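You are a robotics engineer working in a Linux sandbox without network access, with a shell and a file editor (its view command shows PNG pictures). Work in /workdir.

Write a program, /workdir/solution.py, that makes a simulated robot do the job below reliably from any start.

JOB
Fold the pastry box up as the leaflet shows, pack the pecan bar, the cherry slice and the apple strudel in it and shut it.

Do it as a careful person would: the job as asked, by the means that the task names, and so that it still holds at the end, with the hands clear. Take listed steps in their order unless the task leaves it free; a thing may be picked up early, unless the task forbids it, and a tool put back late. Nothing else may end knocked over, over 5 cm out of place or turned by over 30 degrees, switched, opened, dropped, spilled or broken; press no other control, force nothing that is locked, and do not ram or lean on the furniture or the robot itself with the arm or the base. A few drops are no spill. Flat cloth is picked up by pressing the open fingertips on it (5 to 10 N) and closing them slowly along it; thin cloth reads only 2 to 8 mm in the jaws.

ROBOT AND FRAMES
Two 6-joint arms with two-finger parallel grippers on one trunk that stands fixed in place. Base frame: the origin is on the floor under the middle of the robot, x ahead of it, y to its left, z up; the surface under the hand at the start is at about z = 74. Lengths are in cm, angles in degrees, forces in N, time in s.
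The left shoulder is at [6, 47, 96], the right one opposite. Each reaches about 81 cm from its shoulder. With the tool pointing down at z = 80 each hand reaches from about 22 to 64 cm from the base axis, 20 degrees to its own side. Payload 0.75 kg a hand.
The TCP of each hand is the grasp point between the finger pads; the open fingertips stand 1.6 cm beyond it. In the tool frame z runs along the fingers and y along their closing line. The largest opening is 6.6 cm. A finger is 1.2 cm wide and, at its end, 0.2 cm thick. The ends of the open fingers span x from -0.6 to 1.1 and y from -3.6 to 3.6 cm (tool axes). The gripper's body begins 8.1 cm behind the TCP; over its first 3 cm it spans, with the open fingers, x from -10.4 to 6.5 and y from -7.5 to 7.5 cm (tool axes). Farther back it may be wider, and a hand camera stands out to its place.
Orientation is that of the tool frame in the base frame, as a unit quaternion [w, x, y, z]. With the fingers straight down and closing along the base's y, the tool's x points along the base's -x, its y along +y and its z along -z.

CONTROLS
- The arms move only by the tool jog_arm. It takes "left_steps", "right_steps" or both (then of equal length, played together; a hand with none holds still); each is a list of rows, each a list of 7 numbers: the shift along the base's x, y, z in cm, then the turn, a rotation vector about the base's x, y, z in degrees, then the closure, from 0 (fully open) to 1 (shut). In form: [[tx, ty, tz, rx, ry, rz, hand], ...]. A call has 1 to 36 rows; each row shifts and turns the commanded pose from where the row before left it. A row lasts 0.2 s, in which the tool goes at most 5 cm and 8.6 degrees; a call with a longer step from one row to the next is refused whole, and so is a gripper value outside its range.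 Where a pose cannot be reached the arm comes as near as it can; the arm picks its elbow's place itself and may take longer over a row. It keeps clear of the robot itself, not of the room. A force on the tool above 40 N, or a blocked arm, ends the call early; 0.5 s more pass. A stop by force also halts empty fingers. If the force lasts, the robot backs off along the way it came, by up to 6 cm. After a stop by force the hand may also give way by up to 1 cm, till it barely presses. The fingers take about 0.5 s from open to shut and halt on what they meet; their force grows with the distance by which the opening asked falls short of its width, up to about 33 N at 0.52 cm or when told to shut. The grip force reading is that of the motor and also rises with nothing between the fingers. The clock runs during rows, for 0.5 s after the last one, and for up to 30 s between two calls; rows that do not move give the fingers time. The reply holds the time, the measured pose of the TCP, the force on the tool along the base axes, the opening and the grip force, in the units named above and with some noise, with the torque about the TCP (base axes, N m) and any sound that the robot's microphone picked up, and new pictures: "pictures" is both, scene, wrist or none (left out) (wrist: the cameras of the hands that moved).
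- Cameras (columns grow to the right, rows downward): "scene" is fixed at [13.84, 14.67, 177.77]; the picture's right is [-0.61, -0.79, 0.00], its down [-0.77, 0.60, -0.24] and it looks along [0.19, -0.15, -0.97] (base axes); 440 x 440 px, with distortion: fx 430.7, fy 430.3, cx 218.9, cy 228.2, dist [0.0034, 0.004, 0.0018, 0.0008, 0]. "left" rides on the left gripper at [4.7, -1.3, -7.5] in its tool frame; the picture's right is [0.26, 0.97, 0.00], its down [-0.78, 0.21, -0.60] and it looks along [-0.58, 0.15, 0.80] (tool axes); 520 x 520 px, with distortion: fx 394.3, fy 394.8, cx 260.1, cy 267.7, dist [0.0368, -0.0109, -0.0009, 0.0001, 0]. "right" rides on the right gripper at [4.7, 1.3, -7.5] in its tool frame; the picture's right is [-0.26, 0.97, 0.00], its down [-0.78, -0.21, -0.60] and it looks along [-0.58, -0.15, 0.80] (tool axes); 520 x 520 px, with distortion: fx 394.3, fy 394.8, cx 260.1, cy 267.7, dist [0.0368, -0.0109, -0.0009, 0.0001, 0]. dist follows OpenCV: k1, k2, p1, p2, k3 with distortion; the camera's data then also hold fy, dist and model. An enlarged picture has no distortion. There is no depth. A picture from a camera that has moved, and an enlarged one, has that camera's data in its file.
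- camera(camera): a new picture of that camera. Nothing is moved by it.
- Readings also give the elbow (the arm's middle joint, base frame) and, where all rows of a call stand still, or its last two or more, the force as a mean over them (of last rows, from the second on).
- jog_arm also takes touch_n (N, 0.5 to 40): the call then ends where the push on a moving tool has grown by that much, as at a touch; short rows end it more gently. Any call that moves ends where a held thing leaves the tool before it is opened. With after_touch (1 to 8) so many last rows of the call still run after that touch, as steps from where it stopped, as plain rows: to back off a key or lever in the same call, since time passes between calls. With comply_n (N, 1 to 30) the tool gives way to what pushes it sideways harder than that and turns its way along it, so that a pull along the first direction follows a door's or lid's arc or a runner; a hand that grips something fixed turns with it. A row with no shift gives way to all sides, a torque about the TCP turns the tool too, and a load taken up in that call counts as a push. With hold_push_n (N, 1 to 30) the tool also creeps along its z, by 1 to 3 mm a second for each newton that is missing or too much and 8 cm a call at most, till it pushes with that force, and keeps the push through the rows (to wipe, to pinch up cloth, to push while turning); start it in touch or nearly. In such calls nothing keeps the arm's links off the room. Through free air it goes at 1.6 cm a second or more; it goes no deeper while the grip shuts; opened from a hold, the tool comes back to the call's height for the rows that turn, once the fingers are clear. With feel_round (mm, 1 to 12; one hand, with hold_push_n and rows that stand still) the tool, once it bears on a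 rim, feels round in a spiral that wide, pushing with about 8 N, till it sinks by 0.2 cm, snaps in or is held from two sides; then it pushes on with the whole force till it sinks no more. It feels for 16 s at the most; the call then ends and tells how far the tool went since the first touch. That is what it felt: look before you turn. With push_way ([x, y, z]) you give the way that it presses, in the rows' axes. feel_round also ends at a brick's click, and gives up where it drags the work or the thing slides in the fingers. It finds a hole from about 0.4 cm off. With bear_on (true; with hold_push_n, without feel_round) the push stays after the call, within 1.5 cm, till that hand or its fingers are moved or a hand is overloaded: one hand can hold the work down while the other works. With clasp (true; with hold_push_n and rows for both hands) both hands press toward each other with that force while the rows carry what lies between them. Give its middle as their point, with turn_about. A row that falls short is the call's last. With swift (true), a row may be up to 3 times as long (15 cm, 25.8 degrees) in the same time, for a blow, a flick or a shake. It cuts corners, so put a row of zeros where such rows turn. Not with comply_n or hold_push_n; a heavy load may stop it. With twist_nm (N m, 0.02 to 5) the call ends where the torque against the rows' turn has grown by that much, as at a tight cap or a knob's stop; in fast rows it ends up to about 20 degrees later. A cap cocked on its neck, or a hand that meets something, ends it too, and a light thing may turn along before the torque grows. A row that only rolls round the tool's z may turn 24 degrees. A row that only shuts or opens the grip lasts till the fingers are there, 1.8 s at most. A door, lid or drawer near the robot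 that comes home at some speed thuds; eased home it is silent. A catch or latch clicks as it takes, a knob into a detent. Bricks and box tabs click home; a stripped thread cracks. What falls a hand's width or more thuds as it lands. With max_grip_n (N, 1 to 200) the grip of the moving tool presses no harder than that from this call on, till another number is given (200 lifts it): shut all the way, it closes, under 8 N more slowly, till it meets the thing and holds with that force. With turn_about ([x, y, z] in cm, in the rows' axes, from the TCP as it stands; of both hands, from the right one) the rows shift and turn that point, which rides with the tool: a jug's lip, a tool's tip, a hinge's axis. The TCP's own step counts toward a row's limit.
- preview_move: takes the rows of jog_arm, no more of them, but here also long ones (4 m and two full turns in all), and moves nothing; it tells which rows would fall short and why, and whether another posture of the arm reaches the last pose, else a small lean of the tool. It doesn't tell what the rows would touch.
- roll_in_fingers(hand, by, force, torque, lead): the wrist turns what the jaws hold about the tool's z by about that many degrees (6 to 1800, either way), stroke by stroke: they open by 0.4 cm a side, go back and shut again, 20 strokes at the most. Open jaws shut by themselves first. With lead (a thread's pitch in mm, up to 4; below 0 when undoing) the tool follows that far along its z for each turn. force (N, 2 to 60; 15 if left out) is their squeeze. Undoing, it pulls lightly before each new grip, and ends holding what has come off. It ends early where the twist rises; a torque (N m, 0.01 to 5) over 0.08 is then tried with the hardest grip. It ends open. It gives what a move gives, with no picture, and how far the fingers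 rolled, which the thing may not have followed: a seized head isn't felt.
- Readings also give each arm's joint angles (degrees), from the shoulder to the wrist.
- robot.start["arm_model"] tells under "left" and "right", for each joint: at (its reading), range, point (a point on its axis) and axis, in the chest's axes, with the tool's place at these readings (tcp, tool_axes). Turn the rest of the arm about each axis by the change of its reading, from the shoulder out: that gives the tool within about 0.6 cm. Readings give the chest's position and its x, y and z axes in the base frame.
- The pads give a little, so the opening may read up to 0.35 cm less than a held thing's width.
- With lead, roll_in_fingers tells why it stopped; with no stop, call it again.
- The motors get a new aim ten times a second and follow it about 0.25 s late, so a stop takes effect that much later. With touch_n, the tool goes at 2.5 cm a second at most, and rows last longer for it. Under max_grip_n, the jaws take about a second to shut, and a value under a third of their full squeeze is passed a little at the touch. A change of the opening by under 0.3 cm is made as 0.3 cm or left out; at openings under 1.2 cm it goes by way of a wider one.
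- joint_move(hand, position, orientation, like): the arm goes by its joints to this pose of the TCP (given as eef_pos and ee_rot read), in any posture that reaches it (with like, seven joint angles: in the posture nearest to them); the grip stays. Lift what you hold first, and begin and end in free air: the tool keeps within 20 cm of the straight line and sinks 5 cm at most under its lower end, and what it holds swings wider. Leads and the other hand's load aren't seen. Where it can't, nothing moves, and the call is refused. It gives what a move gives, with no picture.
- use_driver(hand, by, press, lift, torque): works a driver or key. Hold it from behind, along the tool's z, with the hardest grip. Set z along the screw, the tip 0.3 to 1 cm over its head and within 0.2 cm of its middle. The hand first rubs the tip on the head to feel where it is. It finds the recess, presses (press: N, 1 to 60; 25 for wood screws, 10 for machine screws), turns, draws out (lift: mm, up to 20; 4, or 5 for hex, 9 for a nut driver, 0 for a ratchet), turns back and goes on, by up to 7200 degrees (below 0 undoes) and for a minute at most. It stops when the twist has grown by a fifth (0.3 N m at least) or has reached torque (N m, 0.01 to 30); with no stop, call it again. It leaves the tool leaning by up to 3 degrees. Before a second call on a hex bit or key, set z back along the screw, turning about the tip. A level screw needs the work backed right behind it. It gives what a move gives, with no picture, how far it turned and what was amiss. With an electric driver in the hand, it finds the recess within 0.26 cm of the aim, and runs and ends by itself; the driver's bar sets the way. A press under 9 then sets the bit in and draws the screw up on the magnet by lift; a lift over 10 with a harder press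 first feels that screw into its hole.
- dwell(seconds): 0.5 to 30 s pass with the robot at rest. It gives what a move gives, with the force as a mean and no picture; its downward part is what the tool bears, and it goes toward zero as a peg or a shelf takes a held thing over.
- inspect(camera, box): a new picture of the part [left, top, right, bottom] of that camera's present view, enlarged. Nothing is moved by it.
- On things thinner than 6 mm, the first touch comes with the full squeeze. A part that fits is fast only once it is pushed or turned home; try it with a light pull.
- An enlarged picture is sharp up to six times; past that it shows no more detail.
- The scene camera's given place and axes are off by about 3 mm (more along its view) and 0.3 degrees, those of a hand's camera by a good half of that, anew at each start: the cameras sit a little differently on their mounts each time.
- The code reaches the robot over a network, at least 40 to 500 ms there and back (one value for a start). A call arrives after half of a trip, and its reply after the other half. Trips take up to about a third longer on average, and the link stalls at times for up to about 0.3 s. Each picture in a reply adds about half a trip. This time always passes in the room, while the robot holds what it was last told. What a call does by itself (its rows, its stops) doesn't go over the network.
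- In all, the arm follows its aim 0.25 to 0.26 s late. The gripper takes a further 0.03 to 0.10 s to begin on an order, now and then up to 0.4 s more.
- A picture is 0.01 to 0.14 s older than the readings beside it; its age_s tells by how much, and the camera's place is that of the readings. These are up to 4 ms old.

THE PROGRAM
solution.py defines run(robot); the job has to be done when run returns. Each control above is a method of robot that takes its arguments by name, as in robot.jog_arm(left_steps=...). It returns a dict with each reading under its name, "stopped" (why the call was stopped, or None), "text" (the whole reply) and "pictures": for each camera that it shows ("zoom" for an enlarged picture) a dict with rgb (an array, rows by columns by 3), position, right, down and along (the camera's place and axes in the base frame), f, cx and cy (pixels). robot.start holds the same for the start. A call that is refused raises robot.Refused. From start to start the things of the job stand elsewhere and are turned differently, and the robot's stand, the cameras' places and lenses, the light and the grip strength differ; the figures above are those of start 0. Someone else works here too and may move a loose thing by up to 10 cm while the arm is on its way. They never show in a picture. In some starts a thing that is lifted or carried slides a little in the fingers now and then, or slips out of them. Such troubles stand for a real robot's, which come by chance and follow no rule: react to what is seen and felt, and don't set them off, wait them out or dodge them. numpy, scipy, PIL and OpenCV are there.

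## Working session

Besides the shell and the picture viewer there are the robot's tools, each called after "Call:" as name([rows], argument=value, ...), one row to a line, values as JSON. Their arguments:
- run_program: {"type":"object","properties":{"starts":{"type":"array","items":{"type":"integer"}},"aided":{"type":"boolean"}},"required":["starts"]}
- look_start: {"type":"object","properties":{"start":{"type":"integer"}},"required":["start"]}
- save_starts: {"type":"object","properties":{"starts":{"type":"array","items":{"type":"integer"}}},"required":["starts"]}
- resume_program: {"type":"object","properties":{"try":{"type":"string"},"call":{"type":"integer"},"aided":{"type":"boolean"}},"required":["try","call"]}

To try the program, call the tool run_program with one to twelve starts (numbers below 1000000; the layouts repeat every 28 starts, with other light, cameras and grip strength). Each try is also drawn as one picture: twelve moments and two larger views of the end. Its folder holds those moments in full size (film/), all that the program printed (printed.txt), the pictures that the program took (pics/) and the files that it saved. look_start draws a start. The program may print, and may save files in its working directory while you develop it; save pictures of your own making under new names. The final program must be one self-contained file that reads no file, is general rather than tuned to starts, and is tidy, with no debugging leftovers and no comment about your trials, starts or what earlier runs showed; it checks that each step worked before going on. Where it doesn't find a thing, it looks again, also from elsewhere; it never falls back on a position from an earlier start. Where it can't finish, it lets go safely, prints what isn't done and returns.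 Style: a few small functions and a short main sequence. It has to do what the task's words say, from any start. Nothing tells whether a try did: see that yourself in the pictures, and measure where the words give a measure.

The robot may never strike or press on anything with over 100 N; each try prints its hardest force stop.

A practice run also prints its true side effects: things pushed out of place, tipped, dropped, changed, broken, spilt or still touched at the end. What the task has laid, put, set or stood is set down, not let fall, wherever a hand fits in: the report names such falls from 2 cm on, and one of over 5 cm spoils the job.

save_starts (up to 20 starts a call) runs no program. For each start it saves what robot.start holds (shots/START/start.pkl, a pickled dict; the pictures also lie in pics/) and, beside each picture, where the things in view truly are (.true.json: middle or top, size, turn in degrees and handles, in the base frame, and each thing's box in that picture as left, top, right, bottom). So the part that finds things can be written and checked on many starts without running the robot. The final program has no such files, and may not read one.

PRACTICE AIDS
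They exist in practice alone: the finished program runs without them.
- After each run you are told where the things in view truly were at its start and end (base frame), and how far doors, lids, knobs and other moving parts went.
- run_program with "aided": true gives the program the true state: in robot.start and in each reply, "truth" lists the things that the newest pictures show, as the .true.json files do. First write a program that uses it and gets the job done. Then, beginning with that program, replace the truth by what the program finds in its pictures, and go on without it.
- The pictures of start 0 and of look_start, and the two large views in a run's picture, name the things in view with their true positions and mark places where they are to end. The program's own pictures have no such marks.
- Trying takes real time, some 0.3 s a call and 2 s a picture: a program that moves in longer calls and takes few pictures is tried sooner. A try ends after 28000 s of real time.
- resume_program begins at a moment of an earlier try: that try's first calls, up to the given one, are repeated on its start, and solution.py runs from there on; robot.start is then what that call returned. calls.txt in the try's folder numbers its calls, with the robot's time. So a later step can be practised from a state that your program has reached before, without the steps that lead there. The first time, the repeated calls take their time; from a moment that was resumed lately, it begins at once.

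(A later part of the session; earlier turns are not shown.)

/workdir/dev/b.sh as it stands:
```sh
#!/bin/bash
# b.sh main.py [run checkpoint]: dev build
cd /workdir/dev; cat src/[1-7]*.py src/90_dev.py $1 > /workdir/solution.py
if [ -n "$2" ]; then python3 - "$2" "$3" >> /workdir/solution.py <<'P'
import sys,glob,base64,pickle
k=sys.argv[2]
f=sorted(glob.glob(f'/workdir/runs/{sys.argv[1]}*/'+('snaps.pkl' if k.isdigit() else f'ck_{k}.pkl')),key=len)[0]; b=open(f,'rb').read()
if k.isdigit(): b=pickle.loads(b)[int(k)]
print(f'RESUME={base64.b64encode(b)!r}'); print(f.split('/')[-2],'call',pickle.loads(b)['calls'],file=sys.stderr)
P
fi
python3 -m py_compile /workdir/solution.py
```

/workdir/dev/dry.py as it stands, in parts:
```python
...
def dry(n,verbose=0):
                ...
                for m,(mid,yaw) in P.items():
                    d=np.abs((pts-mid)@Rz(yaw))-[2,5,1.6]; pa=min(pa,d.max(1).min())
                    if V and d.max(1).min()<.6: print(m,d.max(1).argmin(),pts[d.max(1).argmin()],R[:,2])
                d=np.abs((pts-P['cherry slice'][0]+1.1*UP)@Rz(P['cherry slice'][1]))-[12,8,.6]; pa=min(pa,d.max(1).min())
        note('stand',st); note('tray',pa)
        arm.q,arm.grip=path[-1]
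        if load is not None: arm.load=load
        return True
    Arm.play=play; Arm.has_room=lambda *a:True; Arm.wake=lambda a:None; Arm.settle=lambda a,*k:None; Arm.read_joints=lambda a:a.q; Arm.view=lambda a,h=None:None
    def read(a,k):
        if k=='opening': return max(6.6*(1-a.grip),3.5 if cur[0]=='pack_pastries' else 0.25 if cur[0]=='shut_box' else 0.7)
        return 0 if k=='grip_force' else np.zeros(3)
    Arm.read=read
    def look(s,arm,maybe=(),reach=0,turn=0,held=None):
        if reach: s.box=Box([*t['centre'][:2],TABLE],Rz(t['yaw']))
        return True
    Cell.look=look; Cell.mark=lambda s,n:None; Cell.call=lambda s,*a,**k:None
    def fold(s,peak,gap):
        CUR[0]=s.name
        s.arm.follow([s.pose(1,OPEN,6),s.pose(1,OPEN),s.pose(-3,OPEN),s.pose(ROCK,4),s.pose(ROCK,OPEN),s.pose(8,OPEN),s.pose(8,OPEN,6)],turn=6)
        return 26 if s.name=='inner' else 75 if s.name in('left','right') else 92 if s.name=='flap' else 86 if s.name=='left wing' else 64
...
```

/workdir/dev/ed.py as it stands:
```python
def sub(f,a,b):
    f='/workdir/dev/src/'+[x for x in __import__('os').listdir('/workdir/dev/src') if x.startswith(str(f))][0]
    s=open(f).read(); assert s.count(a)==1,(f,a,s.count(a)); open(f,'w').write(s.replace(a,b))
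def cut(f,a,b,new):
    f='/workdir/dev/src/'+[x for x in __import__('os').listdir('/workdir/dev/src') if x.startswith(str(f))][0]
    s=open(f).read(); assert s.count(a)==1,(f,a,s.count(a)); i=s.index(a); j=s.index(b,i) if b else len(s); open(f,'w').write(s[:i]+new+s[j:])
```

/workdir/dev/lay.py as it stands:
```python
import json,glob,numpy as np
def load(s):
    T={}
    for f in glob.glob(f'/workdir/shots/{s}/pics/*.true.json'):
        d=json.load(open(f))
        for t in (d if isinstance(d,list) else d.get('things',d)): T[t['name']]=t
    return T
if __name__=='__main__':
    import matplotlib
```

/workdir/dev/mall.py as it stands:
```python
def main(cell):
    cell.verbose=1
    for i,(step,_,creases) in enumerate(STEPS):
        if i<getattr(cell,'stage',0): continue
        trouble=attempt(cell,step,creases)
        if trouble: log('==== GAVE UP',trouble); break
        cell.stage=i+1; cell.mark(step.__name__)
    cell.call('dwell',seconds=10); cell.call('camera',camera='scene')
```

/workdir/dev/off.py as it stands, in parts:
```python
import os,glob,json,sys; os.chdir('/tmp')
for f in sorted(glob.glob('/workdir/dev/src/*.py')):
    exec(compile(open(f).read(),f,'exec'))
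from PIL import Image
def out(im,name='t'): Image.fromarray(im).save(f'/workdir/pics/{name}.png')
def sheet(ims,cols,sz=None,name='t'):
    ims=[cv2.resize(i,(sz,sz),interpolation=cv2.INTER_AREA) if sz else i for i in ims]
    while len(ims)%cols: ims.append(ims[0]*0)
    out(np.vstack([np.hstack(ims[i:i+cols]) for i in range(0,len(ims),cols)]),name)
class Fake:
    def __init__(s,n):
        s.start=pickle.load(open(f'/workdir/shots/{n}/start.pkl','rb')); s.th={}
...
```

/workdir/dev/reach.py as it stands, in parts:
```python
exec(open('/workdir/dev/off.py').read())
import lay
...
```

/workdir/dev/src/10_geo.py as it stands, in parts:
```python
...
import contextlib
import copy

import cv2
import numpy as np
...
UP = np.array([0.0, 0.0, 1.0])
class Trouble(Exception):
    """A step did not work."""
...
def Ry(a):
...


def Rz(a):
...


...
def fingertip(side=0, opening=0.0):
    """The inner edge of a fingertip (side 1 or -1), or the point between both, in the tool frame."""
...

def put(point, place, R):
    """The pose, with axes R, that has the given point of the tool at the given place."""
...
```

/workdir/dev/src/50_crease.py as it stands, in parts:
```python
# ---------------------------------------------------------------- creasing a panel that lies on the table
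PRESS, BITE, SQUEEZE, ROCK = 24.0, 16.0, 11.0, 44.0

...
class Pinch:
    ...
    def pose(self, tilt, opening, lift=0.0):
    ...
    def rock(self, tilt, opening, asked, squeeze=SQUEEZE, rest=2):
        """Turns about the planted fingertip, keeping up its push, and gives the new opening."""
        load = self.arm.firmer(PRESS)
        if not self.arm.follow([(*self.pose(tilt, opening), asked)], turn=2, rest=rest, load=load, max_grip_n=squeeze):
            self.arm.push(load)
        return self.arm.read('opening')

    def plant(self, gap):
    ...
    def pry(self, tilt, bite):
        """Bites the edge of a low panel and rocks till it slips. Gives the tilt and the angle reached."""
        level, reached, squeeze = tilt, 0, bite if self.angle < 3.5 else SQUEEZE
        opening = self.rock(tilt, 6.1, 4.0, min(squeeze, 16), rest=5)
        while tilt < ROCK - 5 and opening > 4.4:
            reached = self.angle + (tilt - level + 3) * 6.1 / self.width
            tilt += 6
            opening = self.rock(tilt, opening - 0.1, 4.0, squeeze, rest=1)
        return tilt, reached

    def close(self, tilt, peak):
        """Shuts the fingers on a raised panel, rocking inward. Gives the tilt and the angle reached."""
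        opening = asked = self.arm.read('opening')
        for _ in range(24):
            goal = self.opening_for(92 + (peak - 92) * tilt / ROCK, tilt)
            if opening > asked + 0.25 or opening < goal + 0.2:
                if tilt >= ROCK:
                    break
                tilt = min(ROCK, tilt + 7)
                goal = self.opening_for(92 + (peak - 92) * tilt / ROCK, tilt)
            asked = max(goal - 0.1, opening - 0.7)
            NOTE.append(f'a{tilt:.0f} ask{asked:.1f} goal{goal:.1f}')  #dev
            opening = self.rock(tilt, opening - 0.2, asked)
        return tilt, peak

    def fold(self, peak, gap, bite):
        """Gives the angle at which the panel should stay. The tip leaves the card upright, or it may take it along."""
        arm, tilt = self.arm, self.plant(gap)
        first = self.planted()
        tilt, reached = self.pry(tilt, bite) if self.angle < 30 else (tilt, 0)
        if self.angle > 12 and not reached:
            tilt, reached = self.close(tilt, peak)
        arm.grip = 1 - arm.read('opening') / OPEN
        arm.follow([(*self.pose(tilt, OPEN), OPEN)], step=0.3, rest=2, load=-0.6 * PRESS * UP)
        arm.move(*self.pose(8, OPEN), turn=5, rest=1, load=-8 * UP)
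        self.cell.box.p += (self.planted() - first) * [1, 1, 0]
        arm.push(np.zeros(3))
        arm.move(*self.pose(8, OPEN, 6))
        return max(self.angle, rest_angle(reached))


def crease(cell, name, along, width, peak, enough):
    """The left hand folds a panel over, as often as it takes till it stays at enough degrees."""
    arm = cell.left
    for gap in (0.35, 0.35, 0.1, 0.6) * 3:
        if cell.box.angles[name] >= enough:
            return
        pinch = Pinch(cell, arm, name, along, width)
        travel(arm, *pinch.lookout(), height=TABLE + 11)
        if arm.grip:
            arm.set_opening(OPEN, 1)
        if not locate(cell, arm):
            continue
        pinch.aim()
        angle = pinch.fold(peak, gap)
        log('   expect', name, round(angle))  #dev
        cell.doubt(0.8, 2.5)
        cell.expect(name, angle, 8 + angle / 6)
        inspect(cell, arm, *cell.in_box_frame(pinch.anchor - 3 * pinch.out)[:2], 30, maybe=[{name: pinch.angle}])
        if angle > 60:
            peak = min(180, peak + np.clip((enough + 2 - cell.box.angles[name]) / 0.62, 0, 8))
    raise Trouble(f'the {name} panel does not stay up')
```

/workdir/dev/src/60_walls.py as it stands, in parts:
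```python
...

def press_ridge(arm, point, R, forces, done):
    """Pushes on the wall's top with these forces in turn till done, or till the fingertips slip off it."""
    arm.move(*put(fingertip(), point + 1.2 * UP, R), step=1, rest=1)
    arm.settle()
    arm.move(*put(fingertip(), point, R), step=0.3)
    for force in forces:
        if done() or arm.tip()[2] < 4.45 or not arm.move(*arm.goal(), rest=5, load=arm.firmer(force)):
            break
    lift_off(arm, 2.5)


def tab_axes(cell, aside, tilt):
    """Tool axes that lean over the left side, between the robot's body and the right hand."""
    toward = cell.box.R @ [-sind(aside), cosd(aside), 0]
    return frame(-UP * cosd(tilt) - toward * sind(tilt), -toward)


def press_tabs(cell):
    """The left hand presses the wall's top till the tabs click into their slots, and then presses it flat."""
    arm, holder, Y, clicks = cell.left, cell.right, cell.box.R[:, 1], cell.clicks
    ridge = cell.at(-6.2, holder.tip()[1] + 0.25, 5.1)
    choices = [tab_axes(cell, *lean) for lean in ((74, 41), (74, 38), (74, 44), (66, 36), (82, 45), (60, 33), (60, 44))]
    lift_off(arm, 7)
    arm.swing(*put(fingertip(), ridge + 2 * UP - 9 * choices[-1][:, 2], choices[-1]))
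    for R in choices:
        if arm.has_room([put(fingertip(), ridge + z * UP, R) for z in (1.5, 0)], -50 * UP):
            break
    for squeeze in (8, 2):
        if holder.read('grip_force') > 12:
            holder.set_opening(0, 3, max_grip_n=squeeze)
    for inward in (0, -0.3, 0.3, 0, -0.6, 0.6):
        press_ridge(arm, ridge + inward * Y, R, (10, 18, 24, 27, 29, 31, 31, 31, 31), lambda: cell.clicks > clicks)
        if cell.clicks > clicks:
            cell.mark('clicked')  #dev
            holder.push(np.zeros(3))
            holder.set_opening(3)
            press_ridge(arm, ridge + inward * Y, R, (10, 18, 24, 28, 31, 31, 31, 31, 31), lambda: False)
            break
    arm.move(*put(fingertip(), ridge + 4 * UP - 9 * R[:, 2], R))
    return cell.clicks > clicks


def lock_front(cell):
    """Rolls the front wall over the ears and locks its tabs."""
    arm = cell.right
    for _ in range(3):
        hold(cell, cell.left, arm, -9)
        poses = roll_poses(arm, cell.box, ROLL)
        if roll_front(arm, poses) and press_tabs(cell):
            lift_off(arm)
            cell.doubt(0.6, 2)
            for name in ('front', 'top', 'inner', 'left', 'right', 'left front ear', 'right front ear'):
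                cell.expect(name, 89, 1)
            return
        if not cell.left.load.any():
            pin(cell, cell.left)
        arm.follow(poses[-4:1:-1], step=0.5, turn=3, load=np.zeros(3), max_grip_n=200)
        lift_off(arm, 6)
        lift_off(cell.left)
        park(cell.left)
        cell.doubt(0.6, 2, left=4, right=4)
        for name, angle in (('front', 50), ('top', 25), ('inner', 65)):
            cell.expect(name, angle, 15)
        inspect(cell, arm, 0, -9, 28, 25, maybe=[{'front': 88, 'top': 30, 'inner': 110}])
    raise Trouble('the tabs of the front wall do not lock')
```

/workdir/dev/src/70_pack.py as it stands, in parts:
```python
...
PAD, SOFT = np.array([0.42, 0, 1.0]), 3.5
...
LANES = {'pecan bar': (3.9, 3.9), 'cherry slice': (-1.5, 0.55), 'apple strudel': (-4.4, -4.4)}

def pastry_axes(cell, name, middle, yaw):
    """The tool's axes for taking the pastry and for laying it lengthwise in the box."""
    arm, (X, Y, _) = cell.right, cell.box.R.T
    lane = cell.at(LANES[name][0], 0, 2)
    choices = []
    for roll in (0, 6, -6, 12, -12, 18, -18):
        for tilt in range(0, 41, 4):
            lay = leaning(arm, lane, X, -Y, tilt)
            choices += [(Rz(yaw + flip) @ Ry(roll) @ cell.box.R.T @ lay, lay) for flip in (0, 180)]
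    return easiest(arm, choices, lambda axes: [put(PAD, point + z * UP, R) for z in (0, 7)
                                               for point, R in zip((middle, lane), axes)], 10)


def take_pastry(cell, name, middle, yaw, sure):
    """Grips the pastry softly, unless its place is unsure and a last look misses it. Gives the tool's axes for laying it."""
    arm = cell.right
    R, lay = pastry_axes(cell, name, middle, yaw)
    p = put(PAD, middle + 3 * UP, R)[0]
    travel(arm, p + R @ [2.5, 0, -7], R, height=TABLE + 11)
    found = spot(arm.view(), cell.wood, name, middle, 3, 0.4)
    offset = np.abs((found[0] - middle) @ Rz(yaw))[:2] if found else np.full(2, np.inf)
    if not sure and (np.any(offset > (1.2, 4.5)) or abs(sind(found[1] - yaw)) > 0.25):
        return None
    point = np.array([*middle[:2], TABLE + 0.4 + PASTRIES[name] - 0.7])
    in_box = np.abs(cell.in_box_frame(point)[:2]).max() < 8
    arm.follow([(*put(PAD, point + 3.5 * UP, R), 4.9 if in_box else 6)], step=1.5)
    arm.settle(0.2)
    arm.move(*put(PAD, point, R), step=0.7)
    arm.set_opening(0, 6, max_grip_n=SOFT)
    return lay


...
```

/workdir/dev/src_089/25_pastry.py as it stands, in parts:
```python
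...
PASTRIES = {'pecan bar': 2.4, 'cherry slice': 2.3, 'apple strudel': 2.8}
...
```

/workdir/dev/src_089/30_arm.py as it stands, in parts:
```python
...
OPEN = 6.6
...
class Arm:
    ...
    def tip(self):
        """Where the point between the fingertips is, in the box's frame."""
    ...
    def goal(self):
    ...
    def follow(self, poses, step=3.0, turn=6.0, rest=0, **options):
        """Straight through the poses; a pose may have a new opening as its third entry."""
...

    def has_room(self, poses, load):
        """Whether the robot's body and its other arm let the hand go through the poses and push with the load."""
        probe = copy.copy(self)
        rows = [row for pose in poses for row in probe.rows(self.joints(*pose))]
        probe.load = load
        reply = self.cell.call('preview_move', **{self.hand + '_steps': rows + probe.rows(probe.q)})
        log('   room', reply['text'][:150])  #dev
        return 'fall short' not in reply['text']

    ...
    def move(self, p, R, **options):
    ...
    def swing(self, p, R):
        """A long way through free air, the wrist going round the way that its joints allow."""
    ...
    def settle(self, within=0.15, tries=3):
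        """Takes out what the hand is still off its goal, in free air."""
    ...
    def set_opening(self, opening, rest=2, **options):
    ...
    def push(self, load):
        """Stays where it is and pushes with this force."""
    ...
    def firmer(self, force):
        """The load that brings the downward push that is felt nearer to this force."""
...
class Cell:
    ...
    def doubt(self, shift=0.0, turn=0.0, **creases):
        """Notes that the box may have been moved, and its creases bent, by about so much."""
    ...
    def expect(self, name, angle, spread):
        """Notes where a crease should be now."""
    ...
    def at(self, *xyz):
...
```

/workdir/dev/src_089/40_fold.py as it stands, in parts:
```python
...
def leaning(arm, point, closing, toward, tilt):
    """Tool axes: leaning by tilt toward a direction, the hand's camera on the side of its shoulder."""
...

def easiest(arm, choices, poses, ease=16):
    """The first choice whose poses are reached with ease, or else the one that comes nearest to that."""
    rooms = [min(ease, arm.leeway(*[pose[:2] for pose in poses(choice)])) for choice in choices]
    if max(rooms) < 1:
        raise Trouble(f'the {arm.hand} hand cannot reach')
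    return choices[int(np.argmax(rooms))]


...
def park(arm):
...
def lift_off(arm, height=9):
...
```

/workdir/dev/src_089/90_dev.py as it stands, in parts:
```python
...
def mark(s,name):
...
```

```bash
cd /workdir/dev; cp -r src src_092; python3 - <<'E'
from ed import *
# bites
sub(50,"PRESS, BITE, SQUEEZE, ROCK = 24.0, 16.0, 11.0, 44.0","""PRESS, SQUEEZE, ROCK = 24.0, 11.0, 44.0
# For each go at a crease: the outer fingertip's gap over the table (degrees) and its bite on a flat panel's edge (N).
GOES = ((0.35, 16), (0.35, 20), (0.35, 22), (0.1, 20), (0.6, 21), (0.2, 23)) * 2""")
sub(50,"""        level, reached, squeeze = tilt, 0, bite if self.angle < 3.5 else SQUEEZE
        opening = self.rock(tilt, 6.1, 4.0, min(squeeze, 16), rest=5)
""","""        level, reached, squeeze = tilt, 0, bite if self.angle < 3.5 else SQUEEZE
        opening = self.rock(tilt, 6.1, 4.0, min(squeeze, 16), rest=5)
""")
sub(50,"""        \"\"\"Turns about the planted fingertip, keeping up its push, and gives the new opening.\"\"\"
        load = self.arm.firmer(PRESS)
        if not self.arm.follow([(*self.pose(tilt, opening), asked)], turn=2, rest=rest, load=load, max_grip_n=squeeze):
            self.arm.push(load)
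        return self.arm.read('opening')
""","""        \"\"\"Turns about the planted fingertip, keeping up its push. Gives the new opening, or 0 after a stop.\"\"\"
        through = self.arm.follow([(*self.pose(tilt, opening), asked)], turn=2, rest=rest,
                                  load=self.arm.firmer(PRESS), max_grip_n=squeeze)
        return self.arm.read('opening') * through
""")
sub(50,"""            opening = self.rock(tilt, opening - 0.2, asked)
        return tilt, peak
""","""            opening = self.rock(tilt, opening - 0.2, asked)
            if not opening:
                return tilt, (self.angle + peak) / 2
        return tilt, peak
""")
sub(50,"if self.angle > 12 and not reached:","if self.angle > 12 and not reached and not arm.guessed:")
sub(50,"""        arm.follow([(*self.pose(tilt, OPEN), OPEN)], step=0.3, rest=2, load=-0.6 * PRESS * UP)
        arm.move(*self.pose(8, OPEN), turn=5, rest=1, load=-8 * UP)
""","""        push = -UP * (4 if arm.guessed else 0.6 * PRESS)
        arm.follow([(*self.pose(tilt, OPEN), OPEN)], step=0.3, rest=2, load=push)
        arm.move(*self.pose(8, OPEN), turn=5, rest=1, load=0.55 * push)
""")
sub(50,"for gap in (0.35, 0.35, 0.1, 0.6) * 3:","for gap, bite in GOES:")
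sub(50,"pinch.fold(peak, gap)","pinch.fold(peak, gap, bite)")
# far pastries
sub(40,"""def easiest(arm, choices, poses, ease=16):""","""def easiest(arm, choices, poses, ease=16, least=1):""")
sub(40,"if max(rooms) < 1:","if max(rooms) < least:")
cut(70,"def pastry_axes","def take_pastry",'''def pastry_axes(cell, name, middle, yaw):
    """The tool's axes for taking the pastry and for laying it lengthwise in the box.

    One that lies far out is taken askew, which the jaws put right, and at need with one finger higher."""
    arm, (X, Y, _) = cell.right, cell.box.R.T
    lane = cell.at(LANES[name][0], 0, 2)
    lays = [leaning(arm, lane, X, -Y, tilt) for tilt in range(0, 41, 4)]
    for skew, roll in ((0, 0), (8, 0), (16, 0), (16, 6), (22, 6), (22, 12), (22, 18), (22, 24)):
        choices = [(Rz(yaw + flip + a) @ Ry(b) @ cell.box.R.T @ lay, lay)
                   for lay in lays for flip in (0, 180) for a in {skew, -skew} for b in {roll, -roll}]
        with contextlib.suppress(Trouble):
            return easiest(arm, choices, lambda axes: [put(PAD, point + z * UP, R) for z in (0, 7)
                                                       for point, R in zip((middle, lane), axes)], 10, 4)
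    raise Trouble(f'the {name} is out of reach')


''')
sub(70,"TABLE + 0.4 + PASTRIES[name] - 0.7])","TABLE + PASTRIES[name] - 0.3 - 1.3 * abs(R[2, 1])])")
# room
sub(30,'''    def has_room(self, poses, load):
        """Whether the robot's body and its other arm let the hand go through the poses and push with the load."""''','''    def shortfall(self, poses, load):
        """By how much the robot's body or its other arm would keep the hand from these poses and from pushing there."""''')
sub(30,"        return 'fall short' not in reply['text']","""        gaps = [float(gap) for gap in re.findall(r'short by ([0-9.]+) cm', reply['text'])]
        return sum(gaps) + ('fall short' in reply['text'])""")
sub(10,"import copy\n","import copy\nimport re\n")
cut(60,"def press_ridge","def tab_axes",'''def press_ridge(arm, point, R, force):
    """Pushes on the wall's top, ever harder, till it clicks. Tells whether the fingertips stayed on it."""
    clicks = arm.cell.clicks
    arm.move(*put(fingertip(), point + 1.2 * UP, R), step=1, rest=1)
    arm.settle()
    arm.move(*put(fingertip(), point, R), step=0.3)
    for felt in (10, 18, 24, 27, 29, *[force] * 4):
        stayed = arm.move(*arm.goal(), rest=5, load=arm.firmer(felt)) and arm.tip()[2] > 4.45
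        if arm.cell.clicks > clicks or not stayed:
            break
    lift_off(arm, 2.5)
    return stayed


''')
cut(60,"def press_tabs","def lock_front",'''def press_tabs(cell):
    """The left hand presses the wall's top till the tabs click into their slots."""
    arm, holder, Y, clicks = cell.left, cell.right, cell.box.R[:, 1], cell.clicks
    ridge = cell.at(-6.2, holder.tip()[1] + 0.25, 5.1)
    choices = [tab_axes(cell, *lean) for lean in ((74, 41), (74, 38), (74, 35), (74, 32), (66, 36), (60, 33), (74, 44))]
    lift_off(arm, 7)
    arm.swing(*put(fingertip(), ridge + 2 * UP - 9 * choices[-1][:, 2], choices[-1]))
    R = min(choices, key=lambda R: arm.shortfall([put(fingertip(), ridge + z * UP, R) for z in (1.5, 0)], -46 * UP))
    for squeeze in (8, 2):
        if holder.read('grip_force') > 12:
            holder.set_opening(0, 3, max_grip_n=squeeze)
    for inward in (0, -0.3, 0.3, 0, -0.6, 0.6):
        if cell.clicks == clicks:
            press_ridge(arm, ridge + inward * Y, R, 31)
    arm.move(*put(fingertip(), ridge + 4 * UP - 9 * R[:, 2], R))
    return cell.clicks > clicks


def press_home(cell):
    """The right hand lets the locked wall go and presses its top flat, the fingertips turned across it."""
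    arm, ridge = cell.right, cell.at(3, cell.right.tip()[1] + 0.3, 5.1)
    arm.push(np.zeros(3))
    arm.set_opening(3)
    lift_off(arm, 7)
    park(cell.left)
    R = easiest(arm, [arm.goal()[1] @ Rz(turn) for turn in (90, -90)], lambda R: [put(fingertip(), ridge, R)])
    arm.swing(*put(fingertip(), ridge + 3 * UP, R))
    arm.set_opening(0.2, max_grip_n=SQUEEZE)
    for inward in (0, -0.3, 0.3):
        if press_ridge(arm, ridge + inward * cell.box.R[:, 1], R, 32):
            return


''')
sub(60,"""            lift_off(arm)
            cell.doubt(0.6, 2)
            for name in ('front', 'top', 'inner', 'left', 'right', 'left front ear', 'right front ear'):
                cell.expect(name, 89, 1)
            return
""","""            cell.mark('clicked')  #dev
            cell.doubt(0.6, 2)
            for name in ('front', 'top', 'inner', 'left', 'right', 'left front ear', 'right front ear'):
                cell.expect(name, 89, 1)
            return press_home(cell)
""")
E
sed -i 's/Arm.has_room=lambda \*a:True/Arm.shortfall=lambda *a:0/; s/def fold(s,peak,gap):/def fold(s,peak,gap,bite):/' dry.py; sed -n 40,80p dry.py; python3 reach.py
```

```text
    def fold(s,peak,gap,bite):
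        CUR[0]=s.name
        s.arm.follow([s.pose(1,OPEN,6),s.pose(1,OPEN),s.pose(-3,OPEN),s.pose(ROCK,4),s.pose(ROCK,OPEN),s.pose(8,OPEN),s.pose(8,OPEN,6)],turn=6)
        return 26 if s.name=='inner' else 75 if s.name in('left','right') else 92 if s.name=='flap' else 86 if s.name=='left wing' else 64
    Pinch.fold=fold
    G=globals(); G['spot']=lambda v,w,name,centre,reach,least=0:P[name]; G['tints']=lambda v:0; c.wood=0
    lp=ORIG['lay_pastry']
    def lay_p(cell,name,R): lp(cell,name,R); P[name]=(cell.at(LANES[name][1],0,1.6),cell.box.yaw())
    G['lay_pastry']=lay_p
    tip0=ORIG['tip']; Arm.tip=lambda a: tip0(a)-(UP*2 if cur[0]=='fold_front' and a.hand=='right' else 0)
    def pt(cell): cell.clicks+=0; ORIG['press_tabs'](cell); return True
    G['press_tabs']=pt
    places=[]; cy=ORIG['carry']
    def car(cell,goal):
        b=cell.box; mid,yaw=P['cherry slice']; worst=99; out=np.array([(x,y,0) for x in np.arange(-8,8.1,2) for y in ([-18.7] if b.angles['front']<20 else [-12.3] if b.angles['front']<80 else [-9.1])])
        g=np.array([-9,3,0.])
        for u in np.linspace(0,1,11):
            R=Rz(b.yaw()+u*(goal.yaw()-b.yaw())); p=(1-u)*(b.p+b.R@g)+u*(goal.p+goal.R@g)-R@g
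            worst=min(worst,(np.abs((out@R.T+p-mid)@Rz(yaw))[:,:2]-[12,8]).max(1).min())
        cy(cell,goal); places.append(f'({goal.p[0]:.0f},{goal.p[1]:.1f},{goal.yaw():.0f}|{worst:.1f})')
    G['carry']=car
    err=''
    for step,_,_ in STEPS:
        cur[0]=step.__name__
        try: step(c)
        except Trouble as e: err=f'!!{cur[0]}: {e} '+','.join(fr.name for fr in traceback.extract_tb(e.__traceback__))[4:]; break
    print(n,*places,' '.join(f'{k[0]}:{k[1]}={v:.1f}' for k,v in stat.items() if v<{'lee':6,'stand':.5,'tray':.6}[k[0]]),err)
CUR=['']; V=len(sys.argv)==2
ORIG={'lay_pastry':lay_pastry,'tip':Arm.tip,'press_tabs':press_tabs,'carry':carry}
A0=dict(Arm.__dict__)
for n in map(int,sys.argv[1:]) if sys.argv[1:] else range(28):
    Arm.read,Arm.read_joints=A0['read'],A0['read_joints']; dry(n)
1 pecan d67 off-28 tilt40 roll6 lee7 | cherr d60 off-31 tilt20 roll0 lee11
7 cherr d61 off29 tilt28 roll0 lee10 | apple d67 off24 tilt40 roll6 lee6
```

```bash
cd /workdir/dev; python3 dry.py | cut -c1-200 | grep -E '!!|lee|stand|tray' | head -30; ./b.sh mall.py
```

```text
8 (39,14.5,-11|3.0) (39,10.0,0|4.7) (41,4.0,0|2.6) lee:survey=2.6 lee:lay_pastry=3.5 
9 (39,14.5,-11|5.7) (39,10.0,0|7.4) (41,4.0,0|5.8) lee:take_pastry=5.0 
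12 (39,19.5,-11|1.6) (39,12.5,0|1.7) (41,9.0,-10|2.4) lee:survey=3.9 lee:creaseright wing=3.7 lee:fold_earinner=5.0 tray:lift_front=0.5 lee:lay_pastry=3.3 
13 (39,19.5,-11|1.8) (39,13.0,0|2.1) (41,9.0,-10|2.3) lee:creaseright wing=3.7 lee:fold_earinner=5.0 
19 (39,20.5,-11|0.7) (39,13.5,0|1.7) (41,9.5,-11|2.3) lee:creaseright wing=2.8 lee:fold_earinner=3.4 tray:lift_front=-0.2 
20 (39,14.5,-11|11.9) (39,10.0,0|13.9) (41,4.0,0|11.9) lee:survey=1.1 lee:take_pastry=4.4 lee:lay_pastry=3.8 
```

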